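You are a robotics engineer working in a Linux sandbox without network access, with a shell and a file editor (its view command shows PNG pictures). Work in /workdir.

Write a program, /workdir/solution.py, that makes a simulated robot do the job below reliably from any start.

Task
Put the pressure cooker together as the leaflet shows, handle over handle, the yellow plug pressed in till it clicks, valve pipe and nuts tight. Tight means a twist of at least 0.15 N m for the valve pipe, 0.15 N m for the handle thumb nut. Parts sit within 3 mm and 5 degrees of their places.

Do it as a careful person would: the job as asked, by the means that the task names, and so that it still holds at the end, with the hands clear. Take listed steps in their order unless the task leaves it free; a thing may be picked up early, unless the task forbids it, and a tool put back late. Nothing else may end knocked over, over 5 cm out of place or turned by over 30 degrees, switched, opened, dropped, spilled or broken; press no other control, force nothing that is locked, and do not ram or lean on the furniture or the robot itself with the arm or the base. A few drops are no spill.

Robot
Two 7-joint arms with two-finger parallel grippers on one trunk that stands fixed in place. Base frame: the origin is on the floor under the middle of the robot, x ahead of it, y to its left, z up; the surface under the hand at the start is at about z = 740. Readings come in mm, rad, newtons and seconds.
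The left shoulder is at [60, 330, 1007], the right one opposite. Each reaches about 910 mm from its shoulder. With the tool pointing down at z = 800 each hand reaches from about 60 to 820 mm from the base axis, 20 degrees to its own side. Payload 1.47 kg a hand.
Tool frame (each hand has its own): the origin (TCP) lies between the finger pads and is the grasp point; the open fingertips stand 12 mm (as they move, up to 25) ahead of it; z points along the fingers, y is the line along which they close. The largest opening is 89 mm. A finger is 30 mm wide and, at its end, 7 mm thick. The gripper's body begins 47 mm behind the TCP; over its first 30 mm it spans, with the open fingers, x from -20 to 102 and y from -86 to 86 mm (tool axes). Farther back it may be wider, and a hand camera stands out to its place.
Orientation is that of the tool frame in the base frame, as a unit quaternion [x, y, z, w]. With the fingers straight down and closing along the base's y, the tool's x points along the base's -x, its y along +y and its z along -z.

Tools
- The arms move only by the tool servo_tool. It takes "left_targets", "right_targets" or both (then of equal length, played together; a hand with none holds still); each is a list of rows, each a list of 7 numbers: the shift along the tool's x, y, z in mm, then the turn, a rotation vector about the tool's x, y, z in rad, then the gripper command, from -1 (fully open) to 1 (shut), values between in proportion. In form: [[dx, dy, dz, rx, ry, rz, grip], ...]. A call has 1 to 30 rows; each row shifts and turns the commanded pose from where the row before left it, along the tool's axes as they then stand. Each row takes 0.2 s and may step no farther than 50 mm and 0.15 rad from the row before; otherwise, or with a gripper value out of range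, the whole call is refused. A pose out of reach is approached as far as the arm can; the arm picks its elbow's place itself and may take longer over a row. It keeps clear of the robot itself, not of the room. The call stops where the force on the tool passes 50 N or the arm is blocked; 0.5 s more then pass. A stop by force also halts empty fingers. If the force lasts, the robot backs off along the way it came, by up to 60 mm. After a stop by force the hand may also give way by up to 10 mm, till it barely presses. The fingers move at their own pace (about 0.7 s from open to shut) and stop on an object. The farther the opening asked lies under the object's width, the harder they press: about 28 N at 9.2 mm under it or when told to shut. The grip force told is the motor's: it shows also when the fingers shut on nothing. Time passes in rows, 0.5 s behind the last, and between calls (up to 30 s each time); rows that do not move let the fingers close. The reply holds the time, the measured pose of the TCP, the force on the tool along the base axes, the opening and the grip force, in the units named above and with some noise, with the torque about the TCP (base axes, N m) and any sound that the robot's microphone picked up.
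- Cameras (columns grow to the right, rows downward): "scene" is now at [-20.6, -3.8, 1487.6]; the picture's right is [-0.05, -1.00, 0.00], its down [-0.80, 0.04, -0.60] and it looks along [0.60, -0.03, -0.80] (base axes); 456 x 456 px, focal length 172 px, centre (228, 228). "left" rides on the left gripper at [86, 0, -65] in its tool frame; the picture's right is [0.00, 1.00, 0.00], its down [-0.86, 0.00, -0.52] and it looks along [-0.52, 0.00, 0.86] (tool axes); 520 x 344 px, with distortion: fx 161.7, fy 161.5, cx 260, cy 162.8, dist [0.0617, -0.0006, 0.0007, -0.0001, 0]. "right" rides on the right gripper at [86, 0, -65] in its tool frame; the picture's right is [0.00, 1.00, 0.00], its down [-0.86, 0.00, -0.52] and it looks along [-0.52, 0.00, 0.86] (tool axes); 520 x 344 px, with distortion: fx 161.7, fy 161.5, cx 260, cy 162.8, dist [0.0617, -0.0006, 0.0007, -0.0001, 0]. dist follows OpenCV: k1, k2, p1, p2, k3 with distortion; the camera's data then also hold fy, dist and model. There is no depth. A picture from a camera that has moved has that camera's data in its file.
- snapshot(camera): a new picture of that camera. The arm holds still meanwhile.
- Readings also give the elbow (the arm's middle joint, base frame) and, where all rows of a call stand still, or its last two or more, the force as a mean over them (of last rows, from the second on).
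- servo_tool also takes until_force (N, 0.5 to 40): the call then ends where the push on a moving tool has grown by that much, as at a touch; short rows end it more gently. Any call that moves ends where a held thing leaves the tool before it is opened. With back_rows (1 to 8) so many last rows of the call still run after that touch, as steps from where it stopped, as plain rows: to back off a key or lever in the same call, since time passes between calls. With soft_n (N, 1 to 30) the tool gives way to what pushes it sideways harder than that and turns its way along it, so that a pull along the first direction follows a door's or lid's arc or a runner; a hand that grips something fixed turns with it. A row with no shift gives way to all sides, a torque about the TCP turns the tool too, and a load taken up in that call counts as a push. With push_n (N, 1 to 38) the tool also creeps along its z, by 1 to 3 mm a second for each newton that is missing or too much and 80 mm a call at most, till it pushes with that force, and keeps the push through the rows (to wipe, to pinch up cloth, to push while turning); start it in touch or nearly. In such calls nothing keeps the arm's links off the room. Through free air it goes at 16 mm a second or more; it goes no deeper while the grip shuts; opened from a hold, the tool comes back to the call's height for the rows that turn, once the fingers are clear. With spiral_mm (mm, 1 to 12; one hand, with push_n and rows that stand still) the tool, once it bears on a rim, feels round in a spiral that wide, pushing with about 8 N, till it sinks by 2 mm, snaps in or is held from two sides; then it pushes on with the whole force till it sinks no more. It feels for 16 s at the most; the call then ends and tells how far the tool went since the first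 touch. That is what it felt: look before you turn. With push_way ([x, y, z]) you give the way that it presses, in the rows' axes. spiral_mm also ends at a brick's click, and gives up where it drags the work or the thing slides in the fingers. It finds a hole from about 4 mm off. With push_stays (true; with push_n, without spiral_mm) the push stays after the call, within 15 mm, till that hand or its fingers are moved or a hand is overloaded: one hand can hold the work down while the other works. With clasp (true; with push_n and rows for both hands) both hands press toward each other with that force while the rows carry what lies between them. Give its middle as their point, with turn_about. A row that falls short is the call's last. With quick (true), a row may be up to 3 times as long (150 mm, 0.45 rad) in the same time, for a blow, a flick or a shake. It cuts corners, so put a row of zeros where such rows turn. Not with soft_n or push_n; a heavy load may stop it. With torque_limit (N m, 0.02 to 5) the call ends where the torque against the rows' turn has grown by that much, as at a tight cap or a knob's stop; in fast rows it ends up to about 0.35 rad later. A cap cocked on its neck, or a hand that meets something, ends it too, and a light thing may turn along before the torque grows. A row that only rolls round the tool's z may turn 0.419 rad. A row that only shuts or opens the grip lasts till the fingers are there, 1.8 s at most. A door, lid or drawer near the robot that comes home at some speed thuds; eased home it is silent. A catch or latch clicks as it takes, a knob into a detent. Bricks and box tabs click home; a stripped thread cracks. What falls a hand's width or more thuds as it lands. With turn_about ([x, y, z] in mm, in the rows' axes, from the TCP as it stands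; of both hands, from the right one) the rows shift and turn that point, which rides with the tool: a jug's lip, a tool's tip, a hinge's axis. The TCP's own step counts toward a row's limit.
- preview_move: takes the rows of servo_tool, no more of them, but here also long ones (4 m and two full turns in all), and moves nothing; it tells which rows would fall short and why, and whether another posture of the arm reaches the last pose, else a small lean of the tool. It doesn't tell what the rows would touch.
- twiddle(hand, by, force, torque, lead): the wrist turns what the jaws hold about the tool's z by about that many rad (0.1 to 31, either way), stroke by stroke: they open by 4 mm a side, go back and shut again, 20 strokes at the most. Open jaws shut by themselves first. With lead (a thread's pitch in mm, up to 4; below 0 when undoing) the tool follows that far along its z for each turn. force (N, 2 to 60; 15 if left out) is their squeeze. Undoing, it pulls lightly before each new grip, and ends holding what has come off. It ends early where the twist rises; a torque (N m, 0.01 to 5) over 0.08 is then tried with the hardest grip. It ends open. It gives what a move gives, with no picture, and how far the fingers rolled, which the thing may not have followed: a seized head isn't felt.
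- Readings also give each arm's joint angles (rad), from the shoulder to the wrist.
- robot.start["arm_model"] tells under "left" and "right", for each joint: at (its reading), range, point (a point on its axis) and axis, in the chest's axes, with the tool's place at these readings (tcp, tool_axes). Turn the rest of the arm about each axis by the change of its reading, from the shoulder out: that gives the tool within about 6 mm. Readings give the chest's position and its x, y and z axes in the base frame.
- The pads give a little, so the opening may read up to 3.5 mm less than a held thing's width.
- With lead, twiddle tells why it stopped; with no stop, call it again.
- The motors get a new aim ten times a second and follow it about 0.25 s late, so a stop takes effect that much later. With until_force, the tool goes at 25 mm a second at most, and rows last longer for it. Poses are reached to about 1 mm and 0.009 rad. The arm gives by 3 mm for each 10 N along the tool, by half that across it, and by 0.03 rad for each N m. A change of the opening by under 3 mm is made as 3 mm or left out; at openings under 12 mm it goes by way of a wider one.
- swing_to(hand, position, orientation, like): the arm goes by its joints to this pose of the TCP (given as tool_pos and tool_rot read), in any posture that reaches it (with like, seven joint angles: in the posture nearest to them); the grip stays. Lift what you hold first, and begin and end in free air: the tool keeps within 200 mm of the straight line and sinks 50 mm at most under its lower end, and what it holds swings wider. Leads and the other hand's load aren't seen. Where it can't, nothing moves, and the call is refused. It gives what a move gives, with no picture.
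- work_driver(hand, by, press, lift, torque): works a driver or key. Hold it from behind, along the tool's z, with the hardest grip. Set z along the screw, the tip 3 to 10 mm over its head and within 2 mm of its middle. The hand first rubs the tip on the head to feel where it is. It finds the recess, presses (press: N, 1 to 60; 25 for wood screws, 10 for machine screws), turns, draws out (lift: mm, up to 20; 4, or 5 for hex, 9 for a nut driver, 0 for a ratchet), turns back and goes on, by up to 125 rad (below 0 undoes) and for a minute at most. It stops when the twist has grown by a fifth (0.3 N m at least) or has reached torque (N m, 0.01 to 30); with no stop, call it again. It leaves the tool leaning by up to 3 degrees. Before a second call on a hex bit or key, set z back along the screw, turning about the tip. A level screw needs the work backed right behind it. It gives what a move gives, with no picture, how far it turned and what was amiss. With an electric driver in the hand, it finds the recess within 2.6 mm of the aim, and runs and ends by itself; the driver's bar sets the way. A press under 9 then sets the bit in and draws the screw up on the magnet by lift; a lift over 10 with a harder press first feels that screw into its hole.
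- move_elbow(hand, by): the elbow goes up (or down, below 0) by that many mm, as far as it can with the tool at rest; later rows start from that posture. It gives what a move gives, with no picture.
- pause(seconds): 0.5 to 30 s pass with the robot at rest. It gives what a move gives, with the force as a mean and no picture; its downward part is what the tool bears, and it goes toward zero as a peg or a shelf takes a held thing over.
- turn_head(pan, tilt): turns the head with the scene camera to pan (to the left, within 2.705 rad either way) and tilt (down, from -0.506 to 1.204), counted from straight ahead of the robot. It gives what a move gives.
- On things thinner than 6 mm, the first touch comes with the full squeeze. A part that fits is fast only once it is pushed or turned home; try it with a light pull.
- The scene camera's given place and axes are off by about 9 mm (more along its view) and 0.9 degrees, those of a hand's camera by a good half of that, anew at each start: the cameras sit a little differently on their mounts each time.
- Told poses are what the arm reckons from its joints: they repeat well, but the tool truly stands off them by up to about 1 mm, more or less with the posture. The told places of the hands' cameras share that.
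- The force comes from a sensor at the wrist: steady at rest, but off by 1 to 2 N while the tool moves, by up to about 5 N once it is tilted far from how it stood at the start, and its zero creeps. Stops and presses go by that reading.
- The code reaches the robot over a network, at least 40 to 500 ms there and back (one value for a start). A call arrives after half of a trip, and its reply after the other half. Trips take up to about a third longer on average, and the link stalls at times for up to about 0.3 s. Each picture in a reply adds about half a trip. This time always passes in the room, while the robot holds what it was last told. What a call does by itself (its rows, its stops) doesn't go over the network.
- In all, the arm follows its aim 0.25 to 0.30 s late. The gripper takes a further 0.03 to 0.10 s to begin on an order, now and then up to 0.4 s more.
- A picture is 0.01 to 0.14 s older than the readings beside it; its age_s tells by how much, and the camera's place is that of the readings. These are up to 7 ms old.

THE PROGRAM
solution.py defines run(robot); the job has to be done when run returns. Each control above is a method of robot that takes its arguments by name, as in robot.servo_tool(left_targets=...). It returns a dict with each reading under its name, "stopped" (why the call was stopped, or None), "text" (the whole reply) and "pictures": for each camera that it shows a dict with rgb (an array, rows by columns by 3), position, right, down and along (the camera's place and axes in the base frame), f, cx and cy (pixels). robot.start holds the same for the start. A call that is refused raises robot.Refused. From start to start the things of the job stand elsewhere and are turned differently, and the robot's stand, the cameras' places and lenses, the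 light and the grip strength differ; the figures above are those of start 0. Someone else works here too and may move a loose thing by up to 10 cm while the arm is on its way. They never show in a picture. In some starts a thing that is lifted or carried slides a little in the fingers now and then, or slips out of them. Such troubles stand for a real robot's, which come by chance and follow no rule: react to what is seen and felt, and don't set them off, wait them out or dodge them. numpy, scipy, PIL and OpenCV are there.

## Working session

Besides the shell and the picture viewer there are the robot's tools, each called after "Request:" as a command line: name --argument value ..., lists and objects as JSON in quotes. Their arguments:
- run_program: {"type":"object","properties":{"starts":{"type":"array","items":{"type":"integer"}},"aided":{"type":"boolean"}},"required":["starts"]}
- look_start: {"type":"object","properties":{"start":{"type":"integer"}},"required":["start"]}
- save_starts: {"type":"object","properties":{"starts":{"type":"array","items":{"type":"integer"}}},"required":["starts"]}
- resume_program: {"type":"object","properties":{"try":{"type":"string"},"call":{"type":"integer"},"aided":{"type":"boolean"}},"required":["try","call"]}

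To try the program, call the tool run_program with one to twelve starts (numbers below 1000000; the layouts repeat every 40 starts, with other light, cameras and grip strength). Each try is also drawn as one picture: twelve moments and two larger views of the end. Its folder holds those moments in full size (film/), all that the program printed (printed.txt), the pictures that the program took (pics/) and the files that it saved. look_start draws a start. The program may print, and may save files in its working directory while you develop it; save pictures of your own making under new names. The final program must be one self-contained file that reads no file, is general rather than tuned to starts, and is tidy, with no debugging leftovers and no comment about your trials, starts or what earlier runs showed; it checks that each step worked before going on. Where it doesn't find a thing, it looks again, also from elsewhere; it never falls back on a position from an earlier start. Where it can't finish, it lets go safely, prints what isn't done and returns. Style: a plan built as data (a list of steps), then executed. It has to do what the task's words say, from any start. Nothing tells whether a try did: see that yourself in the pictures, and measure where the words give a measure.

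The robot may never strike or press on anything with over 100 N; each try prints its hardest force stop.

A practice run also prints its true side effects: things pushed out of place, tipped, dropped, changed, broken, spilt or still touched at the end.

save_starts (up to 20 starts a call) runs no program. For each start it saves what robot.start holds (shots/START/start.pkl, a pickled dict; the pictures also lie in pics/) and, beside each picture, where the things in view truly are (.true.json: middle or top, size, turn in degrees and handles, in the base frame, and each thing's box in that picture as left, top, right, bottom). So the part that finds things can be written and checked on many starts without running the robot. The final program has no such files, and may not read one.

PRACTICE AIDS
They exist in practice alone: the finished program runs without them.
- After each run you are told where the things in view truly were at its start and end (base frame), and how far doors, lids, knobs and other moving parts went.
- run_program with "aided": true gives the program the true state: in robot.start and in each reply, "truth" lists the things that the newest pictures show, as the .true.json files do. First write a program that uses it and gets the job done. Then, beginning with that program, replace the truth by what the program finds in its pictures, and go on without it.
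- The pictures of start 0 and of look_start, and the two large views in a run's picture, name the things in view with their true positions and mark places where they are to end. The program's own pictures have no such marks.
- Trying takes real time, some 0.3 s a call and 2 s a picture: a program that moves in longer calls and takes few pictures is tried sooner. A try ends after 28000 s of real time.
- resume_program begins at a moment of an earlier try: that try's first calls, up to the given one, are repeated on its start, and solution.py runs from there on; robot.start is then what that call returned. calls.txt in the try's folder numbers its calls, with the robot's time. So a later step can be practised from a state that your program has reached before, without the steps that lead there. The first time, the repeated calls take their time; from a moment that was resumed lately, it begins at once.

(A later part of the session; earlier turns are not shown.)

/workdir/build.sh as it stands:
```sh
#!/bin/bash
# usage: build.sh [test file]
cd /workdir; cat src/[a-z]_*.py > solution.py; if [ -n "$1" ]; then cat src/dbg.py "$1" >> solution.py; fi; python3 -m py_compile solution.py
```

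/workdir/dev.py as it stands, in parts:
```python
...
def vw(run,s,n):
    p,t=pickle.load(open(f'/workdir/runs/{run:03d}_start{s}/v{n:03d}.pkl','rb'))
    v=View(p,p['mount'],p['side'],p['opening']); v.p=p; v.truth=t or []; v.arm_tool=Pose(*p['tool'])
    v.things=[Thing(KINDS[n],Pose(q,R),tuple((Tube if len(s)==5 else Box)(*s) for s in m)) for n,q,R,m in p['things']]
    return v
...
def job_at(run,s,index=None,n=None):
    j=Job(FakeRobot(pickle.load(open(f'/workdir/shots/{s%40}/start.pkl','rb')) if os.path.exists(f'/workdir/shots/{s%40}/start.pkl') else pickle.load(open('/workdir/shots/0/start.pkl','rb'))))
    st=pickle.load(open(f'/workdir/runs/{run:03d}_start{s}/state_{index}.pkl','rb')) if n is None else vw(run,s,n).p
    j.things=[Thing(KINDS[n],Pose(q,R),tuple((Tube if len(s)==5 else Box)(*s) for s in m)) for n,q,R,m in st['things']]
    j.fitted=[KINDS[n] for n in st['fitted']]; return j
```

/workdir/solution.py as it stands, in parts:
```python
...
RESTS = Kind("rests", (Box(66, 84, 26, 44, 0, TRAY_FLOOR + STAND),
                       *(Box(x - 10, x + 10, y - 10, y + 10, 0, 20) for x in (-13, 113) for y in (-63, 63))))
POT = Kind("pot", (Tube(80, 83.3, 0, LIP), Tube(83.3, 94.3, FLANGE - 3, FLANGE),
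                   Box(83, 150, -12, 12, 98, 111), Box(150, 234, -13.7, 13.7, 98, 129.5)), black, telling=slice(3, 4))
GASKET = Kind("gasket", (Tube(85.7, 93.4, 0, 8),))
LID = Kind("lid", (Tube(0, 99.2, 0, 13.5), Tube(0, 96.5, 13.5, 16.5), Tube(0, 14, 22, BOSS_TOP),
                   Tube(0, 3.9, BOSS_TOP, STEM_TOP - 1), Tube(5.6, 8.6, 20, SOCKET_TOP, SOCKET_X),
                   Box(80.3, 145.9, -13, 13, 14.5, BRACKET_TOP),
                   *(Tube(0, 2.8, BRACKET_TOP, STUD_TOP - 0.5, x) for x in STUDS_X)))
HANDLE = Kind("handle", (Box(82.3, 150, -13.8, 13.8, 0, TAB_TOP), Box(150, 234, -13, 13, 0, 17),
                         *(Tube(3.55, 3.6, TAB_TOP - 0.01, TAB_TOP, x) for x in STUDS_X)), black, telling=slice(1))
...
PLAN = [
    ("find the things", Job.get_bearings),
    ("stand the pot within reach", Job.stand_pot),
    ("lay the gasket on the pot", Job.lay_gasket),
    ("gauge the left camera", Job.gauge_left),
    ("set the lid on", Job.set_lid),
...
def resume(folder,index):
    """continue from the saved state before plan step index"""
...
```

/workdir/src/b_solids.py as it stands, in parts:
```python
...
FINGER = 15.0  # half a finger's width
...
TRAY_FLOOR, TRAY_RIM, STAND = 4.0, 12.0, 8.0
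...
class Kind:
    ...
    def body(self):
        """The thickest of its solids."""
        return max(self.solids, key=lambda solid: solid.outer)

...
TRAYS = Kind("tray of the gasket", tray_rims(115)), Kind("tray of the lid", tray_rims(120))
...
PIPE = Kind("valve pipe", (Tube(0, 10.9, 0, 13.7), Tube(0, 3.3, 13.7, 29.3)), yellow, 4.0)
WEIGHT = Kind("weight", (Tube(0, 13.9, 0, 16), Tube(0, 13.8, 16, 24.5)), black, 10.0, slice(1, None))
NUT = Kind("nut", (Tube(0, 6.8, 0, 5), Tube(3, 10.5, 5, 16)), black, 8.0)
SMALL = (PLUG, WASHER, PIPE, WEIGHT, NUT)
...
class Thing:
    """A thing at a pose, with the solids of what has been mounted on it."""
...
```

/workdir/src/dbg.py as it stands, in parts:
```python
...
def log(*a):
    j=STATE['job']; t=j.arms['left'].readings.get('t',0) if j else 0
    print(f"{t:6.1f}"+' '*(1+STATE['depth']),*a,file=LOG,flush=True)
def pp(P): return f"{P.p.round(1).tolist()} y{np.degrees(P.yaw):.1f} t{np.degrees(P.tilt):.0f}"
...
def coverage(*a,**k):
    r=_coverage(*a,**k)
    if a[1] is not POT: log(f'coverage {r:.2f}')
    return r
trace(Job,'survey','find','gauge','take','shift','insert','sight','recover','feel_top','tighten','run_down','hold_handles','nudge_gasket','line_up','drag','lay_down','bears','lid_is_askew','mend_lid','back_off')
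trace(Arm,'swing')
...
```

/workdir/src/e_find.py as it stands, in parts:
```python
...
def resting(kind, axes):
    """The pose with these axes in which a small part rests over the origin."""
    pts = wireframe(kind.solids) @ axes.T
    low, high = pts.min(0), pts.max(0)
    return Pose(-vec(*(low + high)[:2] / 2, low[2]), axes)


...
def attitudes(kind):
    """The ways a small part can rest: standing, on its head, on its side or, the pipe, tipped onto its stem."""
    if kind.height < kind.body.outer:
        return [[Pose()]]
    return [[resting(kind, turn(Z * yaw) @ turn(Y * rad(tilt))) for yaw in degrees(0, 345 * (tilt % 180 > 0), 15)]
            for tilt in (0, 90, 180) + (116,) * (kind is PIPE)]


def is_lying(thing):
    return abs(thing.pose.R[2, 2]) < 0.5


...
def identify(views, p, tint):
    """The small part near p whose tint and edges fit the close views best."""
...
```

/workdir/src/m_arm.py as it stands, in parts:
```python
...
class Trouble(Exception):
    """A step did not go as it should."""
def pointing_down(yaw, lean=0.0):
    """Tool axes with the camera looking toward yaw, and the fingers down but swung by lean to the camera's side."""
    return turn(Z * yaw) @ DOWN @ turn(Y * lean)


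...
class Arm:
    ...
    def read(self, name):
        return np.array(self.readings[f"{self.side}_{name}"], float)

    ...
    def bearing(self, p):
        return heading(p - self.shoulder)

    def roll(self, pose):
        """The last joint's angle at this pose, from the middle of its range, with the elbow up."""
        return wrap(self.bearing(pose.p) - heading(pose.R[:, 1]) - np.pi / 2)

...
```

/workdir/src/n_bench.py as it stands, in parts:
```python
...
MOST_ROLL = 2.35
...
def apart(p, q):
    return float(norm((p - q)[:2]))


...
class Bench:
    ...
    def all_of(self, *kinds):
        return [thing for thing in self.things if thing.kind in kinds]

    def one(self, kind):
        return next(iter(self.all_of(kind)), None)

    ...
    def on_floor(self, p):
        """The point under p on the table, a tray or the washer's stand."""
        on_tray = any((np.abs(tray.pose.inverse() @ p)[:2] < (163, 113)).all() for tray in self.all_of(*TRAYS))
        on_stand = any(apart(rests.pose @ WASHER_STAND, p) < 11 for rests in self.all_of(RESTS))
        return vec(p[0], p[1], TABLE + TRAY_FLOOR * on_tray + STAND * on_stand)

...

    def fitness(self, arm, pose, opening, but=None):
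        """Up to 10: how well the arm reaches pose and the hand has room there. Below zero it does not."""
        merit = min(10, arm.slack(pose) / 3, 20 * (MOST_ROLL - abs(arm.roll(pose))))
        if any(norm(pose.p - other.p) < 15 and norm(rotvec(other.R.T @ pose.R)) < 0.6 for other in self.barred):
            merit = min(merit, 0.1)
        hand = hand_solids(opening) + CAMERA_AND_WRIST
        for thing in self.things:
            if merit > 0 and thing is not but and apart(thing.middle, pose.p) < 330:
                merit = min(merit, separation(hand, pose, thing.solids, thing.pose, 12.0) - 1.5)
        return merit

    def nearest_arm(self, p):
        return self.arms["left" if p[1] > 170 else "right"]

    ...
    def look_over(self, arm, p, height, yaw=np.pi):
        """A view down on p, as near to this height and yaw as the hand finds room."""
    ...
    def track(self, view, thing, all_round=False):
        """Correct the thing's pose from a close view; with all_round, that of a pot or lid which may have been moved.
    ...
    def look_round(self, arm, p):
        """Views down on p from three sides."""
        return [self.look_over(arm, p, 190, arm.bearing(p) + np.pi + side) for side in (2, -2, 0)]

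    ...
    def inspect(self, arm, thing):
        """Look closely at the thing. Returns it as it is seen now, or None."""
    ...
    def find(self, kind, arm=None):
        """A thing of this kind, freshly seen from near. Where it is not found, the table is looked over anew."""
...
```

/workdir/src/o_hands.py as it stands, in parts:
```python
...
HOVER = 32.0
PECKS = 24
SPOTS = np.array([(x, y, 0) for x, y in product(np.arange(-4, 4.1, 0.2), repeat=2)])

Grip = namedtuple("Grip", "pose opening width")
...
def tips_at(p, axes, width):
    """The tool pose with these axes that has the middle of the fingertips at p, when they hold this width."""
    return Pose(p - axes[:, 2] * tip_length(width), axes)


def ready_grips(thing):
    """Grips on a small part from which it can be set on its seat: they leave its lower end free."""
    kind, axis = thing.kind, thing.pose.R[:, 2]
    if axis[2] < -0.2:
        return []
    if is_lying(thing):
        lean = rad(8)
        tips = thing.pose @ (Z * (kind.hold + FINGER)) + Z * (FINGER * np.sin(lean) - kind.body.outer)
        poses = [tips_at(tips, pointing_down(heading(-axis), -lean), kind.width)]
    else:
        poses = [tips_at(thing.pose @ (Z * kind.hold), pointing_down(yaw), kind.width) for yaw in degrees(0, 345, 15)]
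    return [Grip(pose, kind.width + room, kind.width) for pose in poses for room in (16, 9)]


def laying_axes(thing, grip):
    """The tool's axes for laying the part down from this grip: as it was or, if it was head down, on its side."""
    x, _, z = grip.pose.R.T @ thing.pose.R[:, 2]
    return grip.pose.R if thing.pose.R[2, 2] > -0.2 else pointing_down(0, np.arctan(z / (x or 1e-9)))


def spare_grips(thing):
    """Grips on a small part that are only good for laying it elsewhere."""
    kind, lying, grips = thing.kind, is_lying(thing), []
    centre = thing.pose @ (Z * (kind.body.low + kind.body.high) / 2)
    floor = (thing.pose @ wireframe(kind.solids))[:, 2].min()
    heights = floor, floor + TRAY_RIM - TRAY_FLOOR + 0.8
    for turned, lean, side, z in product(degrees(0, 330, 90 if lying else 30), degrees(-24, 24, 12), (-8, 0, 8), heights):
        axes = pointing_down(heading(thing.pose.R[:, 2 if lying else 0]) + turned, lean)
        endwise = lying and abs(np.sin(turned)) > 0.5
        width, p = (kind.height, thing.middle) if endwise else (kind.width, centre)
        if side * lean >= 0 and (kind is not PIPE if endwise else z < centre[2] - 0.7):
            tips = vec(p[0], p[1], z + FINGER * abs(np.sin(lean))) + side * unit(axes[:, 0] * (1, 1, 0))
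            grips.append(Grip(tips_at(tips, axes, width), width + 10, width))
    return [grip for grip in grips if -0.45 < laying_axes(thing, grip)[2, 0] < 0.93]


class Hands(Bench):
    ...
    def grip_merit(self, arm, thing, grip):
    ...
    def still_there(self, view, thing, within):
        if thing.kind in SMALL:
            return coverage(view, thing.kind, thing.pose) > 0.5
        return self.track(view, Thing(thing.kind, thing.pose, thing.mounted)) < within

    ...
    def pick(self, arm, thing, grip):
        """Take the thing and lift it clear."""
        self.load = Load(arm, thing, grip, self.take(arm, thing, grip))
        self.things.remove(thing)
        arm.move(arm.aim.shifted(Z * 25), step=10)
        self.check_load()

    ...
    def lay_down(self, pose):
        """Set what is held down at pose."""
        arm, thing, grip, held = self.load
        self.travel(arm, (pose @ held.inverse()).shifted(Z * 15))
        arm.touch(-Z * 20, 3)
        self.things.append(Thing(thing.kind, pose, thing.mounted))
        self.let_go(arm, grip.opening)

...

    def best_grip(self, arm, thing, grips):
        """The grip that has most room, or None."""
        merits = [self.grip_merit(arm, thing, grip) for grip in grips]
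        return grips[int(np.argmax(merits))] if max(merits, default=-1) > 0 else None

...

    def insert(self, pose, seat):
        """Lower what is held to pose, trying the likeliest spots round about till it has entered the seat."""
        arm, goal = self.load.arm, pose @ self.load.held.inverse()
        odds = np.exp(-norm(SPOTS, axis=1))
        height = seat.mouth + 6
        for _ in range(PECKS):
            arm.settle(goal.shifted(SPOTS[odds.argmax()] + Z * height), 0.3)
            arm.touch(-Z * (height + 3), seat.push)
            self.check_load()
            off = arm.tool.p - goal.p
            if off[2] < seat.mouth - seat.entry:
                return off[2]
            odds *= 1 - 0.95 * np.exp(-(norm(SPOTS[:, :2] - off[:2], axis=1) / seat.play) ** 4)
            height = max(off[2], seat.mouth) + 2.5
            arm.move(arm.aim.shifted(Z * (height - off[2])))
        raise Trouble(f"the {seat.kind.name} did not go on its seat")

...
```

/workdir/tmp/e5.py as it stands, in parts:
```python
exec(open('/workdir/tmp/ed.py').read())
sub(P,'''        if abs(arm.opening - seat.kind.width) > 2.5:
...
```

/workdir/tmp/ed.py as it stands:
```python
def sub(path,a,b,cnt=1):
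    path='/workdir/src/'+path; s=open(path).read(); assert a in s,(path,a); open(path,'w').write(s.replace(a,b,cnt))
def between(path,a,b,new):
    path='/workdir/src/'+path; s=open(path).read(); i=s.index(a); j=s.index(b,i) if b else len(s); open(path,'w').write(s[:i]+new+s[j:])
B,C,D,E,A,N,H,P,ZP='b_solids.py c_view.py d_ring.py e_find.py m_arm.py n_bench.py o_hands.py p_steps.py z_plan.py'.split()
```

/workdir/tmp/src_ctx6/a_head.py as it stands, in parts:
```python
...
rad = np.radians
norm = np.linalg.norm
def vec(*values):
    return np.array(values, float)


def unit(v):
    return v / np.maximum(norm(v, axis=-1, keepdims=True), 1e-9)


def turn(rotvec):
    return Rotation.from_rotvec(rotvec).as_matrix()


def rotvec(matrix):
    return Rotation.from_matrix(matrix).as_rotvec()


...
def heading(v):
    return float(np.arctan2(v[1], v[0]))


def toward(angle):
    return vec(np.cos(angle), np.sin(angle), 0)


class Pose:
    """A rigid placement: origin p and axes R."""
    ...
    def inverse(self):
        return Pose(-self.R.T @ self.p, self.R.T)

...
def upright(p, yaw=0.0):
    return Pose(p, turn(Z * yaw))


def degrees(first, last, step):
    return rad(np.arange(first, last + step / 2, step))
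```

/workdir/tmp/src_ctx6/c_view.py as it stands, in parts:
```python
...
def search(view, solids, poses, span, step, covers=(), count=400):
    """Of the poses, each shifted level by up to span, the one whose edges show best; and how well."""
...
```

```bash
cd /workdir; cp -r src tmp/src_ctx7; cat > tmp/e6.py <<'E'
exec(open('tmp/ed.py').read())
sub(N,'''        return [self.look_over(arm, p, 190, arm.bearing(p) + np.pi + side) for side in (2, -2, 0)]''',
'''        return [self.look_over(arm, p - 55 * toward(yaw), 180, yaw) for yaw in arm.bearing(p) + np.pi + vec(2, -2, 0)]''')
sub(N,'''        if any(norm(pose.p - other.p) < 15 and norm(rotvec(other.R.T @ pose.R)) < 0.6 for other in self.barred):
            merit = min(merit, 0.1)
''','''        if self.is_barred(pose):
            merit = min(merit, 0.1)
''')
sub(N,'''    def fitness(self''','''    def is_barred(self, pose):
        """Whether a grip at about this pose has failed before."""
        return any(norm(pose.p - other.p) < 15 and norm(rotvec(other.R.T @ pose.R)) < 0.6 for other in self.barred)

    def fitness(self''')
sub(H,"    if axis[2] < -0.2:\n        return []","    if axis[2] < HEAD_DOWN:\n        return []")
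sub(H,"PECKS = 24\n","PECKS = 24\nHEAD_DOWN = -0.35  # the upward part of a part's axis below which it has to be turned first\n")
between(H,"def laying_axes","def spare_grips",'''def laying_axes(thing, grip):
    """The tool's axes for laying the part down from this grip: as it was or, if it was head down, nearly on its side."""
    if thing.pose.R[2, 2] > HEAD_DOWN:
        return grip.pose.R
    x, _, z = grip.pose.R.T @ thing.pose.R[:, 2]
    lean = np.arctan(z / (x or 1e-9))
    return pointing_down(0, lean - rad(16) * (lean > rad(45)))


''')
sub(H,'''        if side * lean >= 0 and (kind is not PIPE if endwise else z < centre[2] - 0.7):
''','''        deep = z + (FINGER - abs(side)) * abs(np.sin(lean)) < centre[2] - 0.7
        if side * lean >= 0 and deep and not (endwise and kind is PIPE):
''')
sub(H,"laying_axes(thing, grip)[2, 0] < 0.93]","laying_axes(thing, grip)[2, 0] < 0.8]")
sub(H,'''        if thing.kind in SMALL:
            return coverage(view, thing.kind, thing.pose) > 0.5
        return self.track''','''        if thing.kind in SMALL and thing.pose.R[2, 2] > -0.9:
            return coverage(view, thing.kind, thing.pose) > 0.5
        return self.track''')
between(H,"    def best_grip","    def insert",'''    def free_grips(self, arm, thing, grips):
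        """Those of the grips that have room and have not failed before, the roomiest first."""
        merits = np.array([-1 if self.is_barred(grip.pose) else self.grip_merit(arm, thing, grip) for grip in grips])
        return [grips[k] for k in np.argsort(-merits) if merits[k] > 0]

    def laying_place(self, arm, thing, grip):
        """The pose in which to lay a small part down from this grip, so that a ready grip has room; or None."""
        tray, held = self.one(TRAYS[0]).pose, grip.pose.inverse() @ thing.pose
        rest = resting(thing.kind, laying_axes(thing, grip) @ held.R)
        poses = [upright(tray @ vec(x, y, TRAY_FLOOR), yaw) @ rest
                 for x, y, yaw in product(range(-120, 71, 38), (-66, -22, 22, 66), degrees(0, 330, 30))]

        def merit(pose):
            laid, tool = Thing(thing.kind, pose), pose @ held.inverse()
            ready = min(ready_grips(laid), key=lambda ready: abs(arm.roll(ready.pose)))
            if (max(abs(arm.roll(ready.pose)) + 0.5, abs(arm.roll(tool))) > MOST_ROLL
                    or any(apart(other.middle, laid.middle) < 45 for other in self.all_of(*SMALL) if other is not thing)):
                return -1
            room = min(self.fitness(arm, tool, grip.opening, thing), self.fitness(arm, ready.pose, ready.opening, thing))
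            return room * (2 - abs(arm.roll(ready.pose)) / 3 - apart(laid.middle, thing.middle) / 1000)

        pose = max(poses, key=merit)
        return pose if merit(pose) > 0 else None

    def make_room(self, arm, thing):
        """Shift the part or, where the fingers do not get at it, one of its neighbours."""
        near = [other for other in self.all_of(*SMALL) if apart(other.middle, thing.middle) < 75]
        for other in sorted(near, key=lambda other: apart(other.middle, thing.middle)):
            other = other if other is thing else self.inspect(arm, other)
            for grip in self.free_grips(arm, other, spare_grips(other))[:3] if other else ():
                pose = self.laying_place(arm, other, grip)
                if pose:
                    self.pick(arm, other, grip)
                    return self.lay_down(pose)
        self.barred.clear()
        raise Trouble(f"the fingers do not get at the {thing.kind.name}")

    def fetch(self, kind):
        """Take up a small part of this kind."""
        for _ in range(6):
            thing = self.find(kind)
            arm = self.nearest_arm(thing.middle)
            grips = self.free_grips(arm, thing, ready_grips(thing))
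            if grips:
                return self.pick(arm, thing, grips[0])
            self.make_room(arm, thing)
        raise Trouble(f"the {kind.name} could not be taken up")

''')
E
python3 tmp/e6.py; sed -i "s/'take','shift'/'take','make_room'/" src/dbg.py
cat > tmp/hd.py <<'E'
exec(open('dev.py').read())
import time
for s,n,kind,p in ((5,154,NUT,(557.8,-231,760)),(34,145,WEIGHT,(591.7,-220.9,768.5)),(34,159,NUT,(624.9,-260.6,760)),(32,130,PIPE,None),(34,104,NUT,0),(5,58,NUT,1)):
    j=job_at(47,s,n=n+(p in (None,0,1))); arm=j.arms['right']
    q={None:(596,-330,753),0:(545,-67,748),1:(511,-137,752)}.get(p,p)
    th=min(j.all_of(*SMALL),key=lambda t:apart(t.middle,vec(*q)))
    if p==q: th.kind=kind; th.pose=Pose(p,turn(Z*np.pi)@turn(Y*np.pi))
    t0=time.time(); gs=j.free_grips(arm,th,spare_grips(th)); print(s,n,th.kind.name,pp(th.pose),'ready',[pp(g.pose) for g in j.free_grips(arm,th,ready_grips(th))[:2]],len(gs))
    for g in gs[:2]:
        P=j.laying_place(arm,th,g); print('  ',pp(g.pose),P and (pp(P),pp(P@th.pose.inverse()@g.pose)),round(time.time()-t0,1))
v=vw(47,34,148); j=job_at(47,34,n=148); th=min(j.all_of(*SMALL),key=lambda t:apart(t.middle,vec(591,-221,0))); print(th.kind.name,j.still_there(v,th,4.5),j.track(v,th),th.pose.p)
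E
python3 tmp/hd.py
```

```text
5 154 nut [557.8, -231.0, 760.0] y-0.0 t180 ready [] 1
   [559.9, -231.0, 772.9] y-0.0 t156 ('[525.8, -209.4, 758.5] y-30.0 t106', '[515.6, -203.5, 764.1] y-30.0 t130') 0.5
34 145 weight [591.7, -220.9, 768.5] y-0.0 t180 ready [] 6
   [593.7, -220.9, 781.4] y-0.0 t156 ('[535.0, -261.8, 764.0] y-0.0 t106', '[523.2, -261.8, 769.5] y-0.0 t130') 0.6
   [593.4, -219.9, 781.4] y30.0 t156 ('[535.0, -261.8, 764.0] y-64.5 t106', '[523.2, -261.8, 769.5] y-0.0 t130') 1.1
34 159 nut [624.9, -260.6, 760.0] y-0.0 t180 ready [] 9
   [626.0, -262.4, 772.9] y-60.0 t156 ('[584.8, -297.5, 758.5] y-9.0 t106', '[584.8, -285.8, 764.1] y-90.0 t130') 0.5
   [626.7, -259.5, 772.9] y30.0 t156 ('[584.8, -297.5, 758.5] y-154.5 t106', '[584.8, -285.8, 764.1] y-90.0 t130') 0.9
32 130 valve pipe [583.5, -333.7, 759.8] y-166.2 t116 ready [] 20
   [581.8, -334.1, 777.7] y13.8 t180 ('[519.0, -265.1, 754.9] y18.3 t90', '[509.5, -265.1, 770.2] y-0.0 t154') 0.5
   [597.3, -330.3, 777.7] y13.8 t180 ('[632.4, -397.7, 754.9] y18.3 t90', '[637.3, -397.7, 777.2] y-0.0 t154') 1.0
34 104 nut [545.2, -66.9, 740.0] y0.0 t0 ready [] 9
   [547.8, -71.4, 767.5] y-60.0 t168 ('[584.7, -173.7, 744.0] y-0.0 t0', '[587.3, -178.2, 771.5] y-60.0 t168') 1.1
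   [545.2, -72.1, 767.5] y-90.0 t168 ('[584.7, -173.7, 744.0] y30.0 t0', '[587.3, -178.2, 771.5] y-60.0 t168') 1.9
5 58 nut [510.8, -136.8, 744.0] y0.0 t0 ready [] 2
   [510.8, -146.9, 772.9] y-90.0 t156 ('[531.7, -176.1, 744.0] y60.0 t0', '[540.5, -181.2, 772.9] y-30.0 t156') 0.9
   [510.8, -146.9, 772.9] y90.0 t156 ('[531.7, -176.1, 744.0] y-0.0 t0', '[531.7, -186.3, 772.9] y90.0 t156') 1.7
weight True 2.781580906313987 [ 588.84 -219.46  768.5 ]
```

```bash
cd /workdir; head -3 runs/047_start34/calls.txt | cut -c1-200; awk '{print}' runs/047_start34/calls.txt | grep -n "121[5-7]\." | cut -c1-150; grep "149[3-5]\." runs/047_start5/calls.txt | cut -c1-150; ls runs/047_start34/state*
```

```text
1 5.5 s servo_tool
2 6.7 s pause
3 6.9 s snapshot
785:785 1215.4 s servo_tool
786:786 1216.6 s pause
787:787 1216.8 s snapshot
920 1493.2 s servo_tool
921 1494.5 s pause
922 1494.8 s snapshot
runs/047_start34/state_0.pkl
runs/047_start34/state_1.pkl
runs/047_start34/state_2.pkl
runs/047_start34/state_3.pkl
runs/047_start34/state_4.pkl
runs/047_start34/state_5.pkl
runs/047_start34/state_7.pkl
```

```bash
cd /workdir; cat > tmp/mk2.sh <<'E'
#!/bin/bash
# mk2.sh folder look kinds : drop test resumed with the things known at that look
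sed -e '/^KINDS_/,$d' tmp/drop.py > tmp/drop2.py
cat >> tmp/drop2.py <<F
KINDS_=[$3]
resume('$1',5)
def load(job):
    p=pickle.load(open('/workdir/runs/$1/v$2.pkl','rb'))[0]; kinds={k.name:k for k in (*TRAYS,RESTS,POT,GASKET,LID,HANDLE,*SMALL)}
    job.things=[Thing(kinds[n],Pose(q,R),tuple((Tube if len(s)==5 else Box)(*s) for s in m)) for n,q,R,m in p['things']]
PLAN[:]=[('load',load),('drops',drops),('x',lambda j:0)]
F
./build.sh tmp/drop2.py
E
chmod +x tmp/mk2.sh; tmp/mk2.sh 047_start34 145 "WEIGHT,NUT,NUT,WEIGHT,NUT"; tail -8 solution.py
```

```text
        res.append(kind.name+': '+', '.join(notes))
    print(' | '.join(res))
KINDS_=[WEIGHT,NUT,NUT,WEIGHT,NUT]
resume('047_start34',5)
def load(job):
    p=pickle.load(open('/workdir/runs/047_start34/v145.pkl','rb'))[0]; kinds={k.name:k for k in (*TRAYS,RESTS,POT,GASKET,LID,HANDLE,*SMALL)}
    job.things=[Thing(kinds[n],Pose(q,R),tuple((Tube if len(s)==5 else Box)(*s) for s in m)) for n,q,R,m in p['things']]
PLAN[:]=[('load',load),('drops',drops),('x',lambda j:0)]
```

Request:
resume_program --try "047_start34" --call 787 --aided true

```text
start 34: the program ran to its end; ended at 1647 s after 303 calls; force stops 0; side effects: none; picture: runs/050_start34/film.png
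truly, at the start (base frame, mm): small pressure cooker pot middle [661.0, 98.0, 805.0], turned 167.0 degrees; lid gasket middle [715.0, -235.0, 756.0], turned -90.0 degrees; small pressure cooker lid middle [658.0, 406.0, 767.0], turned -87.0 degrees; valve washer middle [740.0, -200.0, 753.0], turned -90.0 degrees; valve weight middle [675.0, -235.0, 757.0], turned -90.0 degrees; lid handle middle [513.0, 426.0, 753.0], turned -88.0 degrees; safety plug middle [558.0, -312.0, 752.0], turned -120.0 degrees; valve pipe middle [735.0, -270.0, 759.0], turned -90.0 degrees; handle thumb nut middle [545.0, -67.0, 748.0], turned -170.0 degrees; handle thumb nut middle [575.0, -272.0, 752.0], turned 105.0 degrees
truly, at the end (base frame, mm): small pressure cooker pot middle [521.0, 141.0, 805.0], turned 121.0 degrees; small pressure cooker lid middle [546.0, 102.0, 877.0], turned 120.0 degrees; valve washer middle [718.0, -253.0, 745.0], turned 152.0 degrees; valve weight middle [657.0, -270.0, 757.0], turned 135.0 degrees; lid handle middle [513.0, 426.0, 753.0], turned -88.0 degrees; safety plug middle [721.0, -198.0, 752.0], turned 12.0 degrees; valve pipe middle [739.0, -272.0, 759.0], turned -88.0 degrees; handle thumb nut middle [583.0, -303.0, 755.0], turned -89.0 degrees; handle thumb nut middle [631.0, -263.0, 757.0], turned 56.0 degrees; beige tray middle [668.0, -238.0, 746.0], turned -90.0 degrees; yellow t-shirt middle [762.0, -501.0, 762.0], its own corners (two of the hem, then the upper outer ends) [[711.0, -524.0, 743.0], [766.0, -495.0, 742.0], [794.0, -562.0, 741.0], [718.0, -386.0, 741.0]], the middle of its top edge [807.0, -465.0, 742.0], 22% lying open; brown tray middle [638.0, 431.0, 746.0], turned -88.0 degrees
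weight: t0 | nut: t0 | nut: t0 | weight: t90 | nut: the fingers missed the nut #36, t90
The pressure cooker is put together.
```

```bash
cd /workdir; cat > tmp/sh.sh <<'E'
#!/bin/bash
# sh.sh run start [from] [to] : short log
sed -n "/${3:-.}/,/${4:-NEVER}/p" /workdir/runs/$(printf %03d $1)_start$2/log.txt | grep "identify\|> take\|lay_down\|!!!!!\|=====\|HEARD\|make_room" | sed -e 's/  */ /g; s/, /,/g; s/Tz [-0-9.]* //' | cut -c1-${W:-130}
E
chmod +x tmp/sh.sh; tmp/sh.sh 50 34; python3 tmp/fl.py 50 34/36
```

```text
1221.9 ===== drop test weight
1237.4 identify nut [545.4,-67.1,740.0] y0.0 t0 [545.4 -67.1 748. ]
1271.8 identify weight [693.6,-242.2,744.0] y0.0 t0 [ 693.7 -242.2 756.2]
1271.8 > take right weight [693.6,-242.2,744.0] y0.0 t0 ([693.6,-242.2,778.6] y-0.0 t180,43.80,27.80)
1295.3 ===== drop test nut
1304.9 identify nut [545.5,-67.1,740.0] y0.0 t0 [545.5 -67.1 748. ]
1304.9 > make_room right nut [545.5,-67.1,740.0] y0.0 t0
1304.9 > take right nut [545.5,-67.1,740.0] y0.0 t0 ([548.1,-71.6,767.5] y-60.0 t168,31.00,21.00)
1324.5 > lay_down [583.3,-169.5,744.0] y-0.0 t0
1342.8 identify nut [584.0,-169.6,744.0] y0.0 t0 [ 584. -169.6 752. ]
1342.8 > take right nut [584.0,-169.6,744.0] y0.0 t0 ([584.0,-169.6,776.9] y-0.0 t180,37.00,21.00)
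1361.8 ===== drop test nut
1394.5 identify nut [617.5,-234.8,744.0] y0.0 t0 [ 617.5 -234.8 752. ]
1394.5 > take right nut [617.5,-234.8,744.0] y0.0 t0 ([617.5,-234.8,776.9] y-0.0 t180,37.00,21.00)
1419.0 ===== drop test weight
1427.4 identify weight [623.3,-333.8,757.9] y179.4 t90 [ 611.1 -333.7 757.9]
1427.4 > make_room right weight [623.3,-333.8,757.9] y179.4 t90
1427.4 > take right weight [623.3,-333.8,757.9] y179.4 t90 ([611.1,-328.5,780.2] y89.4 t168,34.50,24.50)
1442.7 > lay_down [532.5,-257.6,757.9] y7.4 t90
1464.6 identify weight [532.1,-258.1,757.9] y-0.1 t90 [ 544.4 -258.1 757.9]
1464.6 > take right weight [532.1,-258.1,757.9] y-0.1 t90 ([560.5,-258.2,770.5] y-0.1 t172,43.80,27.80)
1497.4 ===== drop test nut
1512.0 identify nut [606.1,-283.1,744.0] y0.0 t0 [ 606.1 -283.1 752. ]
1512.0 > take right nut [606.1,-283.1,744.0] y0.0 t0 ([606.1,-283.1,776.9] y-0.0 t180,37.00,21.00)
1527.2 !!!!! the fingers missed the nut
1540.1 identify nut [712.1,-294.9,760.0] y180.0 t180 [ 712.1 -294.9 752. ]
1540.1 > make_room right nut [712.1,-294.9,760.0] y180.0 t180
1540.1 > take right nut [712.1,-294.9,760.0] y180.0 t180 ([713.1,-293.1,772.9] y60.0 t156,31.00,21.00)
1559.3 > lay_down [574.6,-213.8,758.5] y99.0 t106
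1582.7 identify nut [613.9,-275.7,754.5] y-89.6 t90 [ 614. -283.7 754.5]
1582.7 > make_room right nut [613.9,-275.7,754.5] y-89.6 t90
1582.7 > take right nut [613.9,-275.7,754.5] y-89.6 t90 ([622.0,-283.7,777.8] y0.4 t180,26,16)
1595.5 > lay_down [574.7,-301.8,754.5] y0.4 t90
1616.2 identify nut [571.1,-215.0,754.5] y-0.3 t90 [ 579.1 -215. 754.5]
1616.2 > take right nut [571.1,-215.0,754.5] y-0.3 t90 ([597.6,-215.1,770.8] y-0.3 t172,37.00,21.00)
-- 34/36
1512.0 identify nut [606.1,-283.1,744.0] y0.0 t0 [ 606.1 -283.1 752. ]
1512.0 > take right nut [606.1,-283.1,744.0] y0.0 t0 ([606.1,-283.1,776.9] y-0.0 t180,37.00,21.00)
1514.4 . right {} [ 541. -179.3 823.6] F [ 0.4 0.2 -1. ] w 36.8 
1518.0 look #36 weight[657,-270,757]y135t0 nut[606,-282,754]y-176t47
1520.3 . right {'uf': 5} [ 605.8 -283.8 780.1] F [-0.2 0.1 -1.4] w 36.8 
1525.9 . right {'uf': 4} [ 606.3 -283.8 776.9] F [ 0.1 0.3 -1.1] w 36.8 
1527.2 . right {} [ 606.4 -283.8 777.2] F [ 0.5 -0.2 -0.6] w 16.0 
1527.2 !!!!! the fingers missed the nut
```

View /workdir/tmp/m.png

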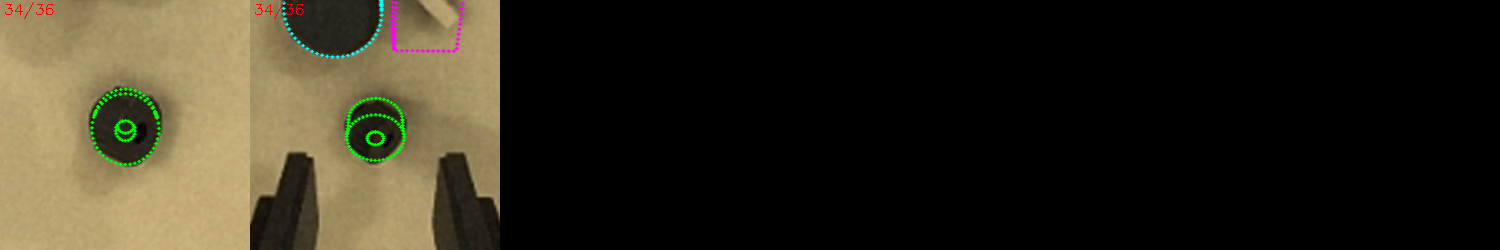

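```bash
cd /workdir; cat > tmp/e6.py <<'E'
exec(open('tmp/ed.py').read())
sub(E,'''"""The ways a small part can rest: standing, on its head, on its side or, the pipe, tipped onto its stem."""''','''"""The ways a small part can rest: standing, on its head, on its side, or tipped onto its stem or collar."""''')
sub(E,"(0, 90, 180) + (116,) * (kind is PIPE)]","(0, 90, 180) + {PIPE: (116,), NUT: (47,)}.get(kind, ())]")
sub(E,"abs(thing.pose.R[2, 2]) < 0.5","abs(thing.pose.R[2, 2]) < 0.8")
sub(H,'''        tips = thing.pose @ (Z * (kind.hold + FINGER)) + Z * (FINGER * np.sin(lean) - kind.body.outer)
        poses = [tips_at(tips, pointing_down(heading(-axis), -lean), kind.width)]
''','''        tips = thing.pose @ (Z * (kind.hold + FINGER)) + unit(Z - axis * axis[2]) * (FINGER * np.sin(lean) - kind.body.outer)
        poses = [tips_at(tips, pointing_down(heading(-axis), np.arcsin(axis[2]) - lean), kind.width)]
''')
E
python3 tmp/e6.py; cat tmp/sp2.py; cat > tmp/sp3.py <<'E'
exec(open('dev.py').read())
# re-identify every logged pair of views of a nut, against the truth
import re
from collections import Counter
C=Counter()
for run in map(int,sys.argv[1:]):
  for d in sorted(glob.glob(f'runs/{run:03d}_start*')):
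    s=int(d.split('start')[1]); L=open(d+'/log.txt').read().split('\n')
    for i,l in enumerate(L):
        if 'identify nut' in l and 'look #' in L[i-1] and 'look #' not in L[i-2]:
            n=int(re.search(r'#(\d+)',L[i-1])[1]); c=vec(*map(float,re.findall(r'-?\d+\.?\d*',l.split('[')[-1])))
            vs=[vw(run,s,n-1),vw(run,s,n)]; j=job_at(run,s,n=n)
            t=min(vs[0].truth,key=lambda t:norm(vec(*t['centre'])-c))
            r=identify(vs,j.on_floor(c),black); k=(t['name'][-6:],round(t['tilt']/5)*5,r.kind.name,round(np.degrees(r.pose.tilt)))
            C[k]+=1
            if abs(k[1]-k[3])>6: print(run,s,n,k)
print(C)
E
time python3 tmp/sp3.py 50 47 44
```

```text
exec(open('/workdir/dev.py').read())
from multiprocessing import Pool
def one(f):
    run,s=int(f.split('/')[-2][:3]),int(f.split('/')[-2].split('start')[1]); n=int(f[-7:-4])
    p=pickle.load(open(f,'rb'))[0]
    if 'inspect' not in p['where']: return []
    v=vw(run,s,n)
    if not (860<v.camera.p[2]<935): return []
    j=Bench.__new__(Bench); j.things=v.things; out=[]
    for k in SMALL:
        for t in tr(v,k):
            c=vec(*t['centre'])
            if c[2]<800 and apart(c,v.camera.p)<50 and k is not WASHER:
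                R=[]
                for m in match_shapes([v],j.on_floor(c),k.tint):
                    pose,share=fit([v],m.thing.solids,m.thing.pose,LEVEL_TURNED if is_lying(m.thing) else LEVEL,(1.6,1.2),pivot=Z*m.thing.kind.height/2)
                    tl=np.degrees(pose.tilt); ok=m.thing.kind is k and abs(tl-t['tilt'])<12
                    R.append((ok,m.gain,m.full,share,m.thing.kind.name,round(tl)))
                out.append((f'{s}/{n} {k.name} t{t["tilt"]}',R))
    return out
fs=sorted(f for r in sys.argv[1:] for f in glob.glob(f'/workdir/runs/{r}_start*/v*.pkl'))
with Pool(2) as P: R=sum(P.map(one,fs,8),[])
pickle.dump(R,open('/workdir/tmp/sp2.pkl','wb'))
for name,f in [('gain',lambda r:r[1]),('g*(.6+s)',lambda r:r[1]*(.6+r[3])),('g*(.2+s)',lambda r:r[1]*(.2+r[3]))]:
    M=sorted((max([f(r) for r in L if r[0]],default=0)/f(w),n,w[4],w[5]) for n,L in R for w in [max([r for r in L if not r[0]],key=f)])
    print(name,len(M),[(round(a,2),*b) for a,*b in M[:12]])
Counter({('mb nut', 0, 'nut', 0): 33, ('mb nut', 90, 'nut', 90): 10, ('mb nut', 180, 'nut', 180): 9, ('mb nut', 45, 'nut', 47): 1})
real	0m35.212s
user	0m45.450s
sys	0m0.236s
```

```bash
cd /workdir; ./build.sh tmp/x0.py; cat tmp/x0.py; cat build.sh
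```

```text
#!/bin/bash
# usage: build.sh [test file]
cd /workdir; cat src/[a-z]_*.py > solution.py; if [ -n "$1" ]; then cat src/dbg.py "$1" >> solution.py; fi; python3 -m py_compile solution.py
```

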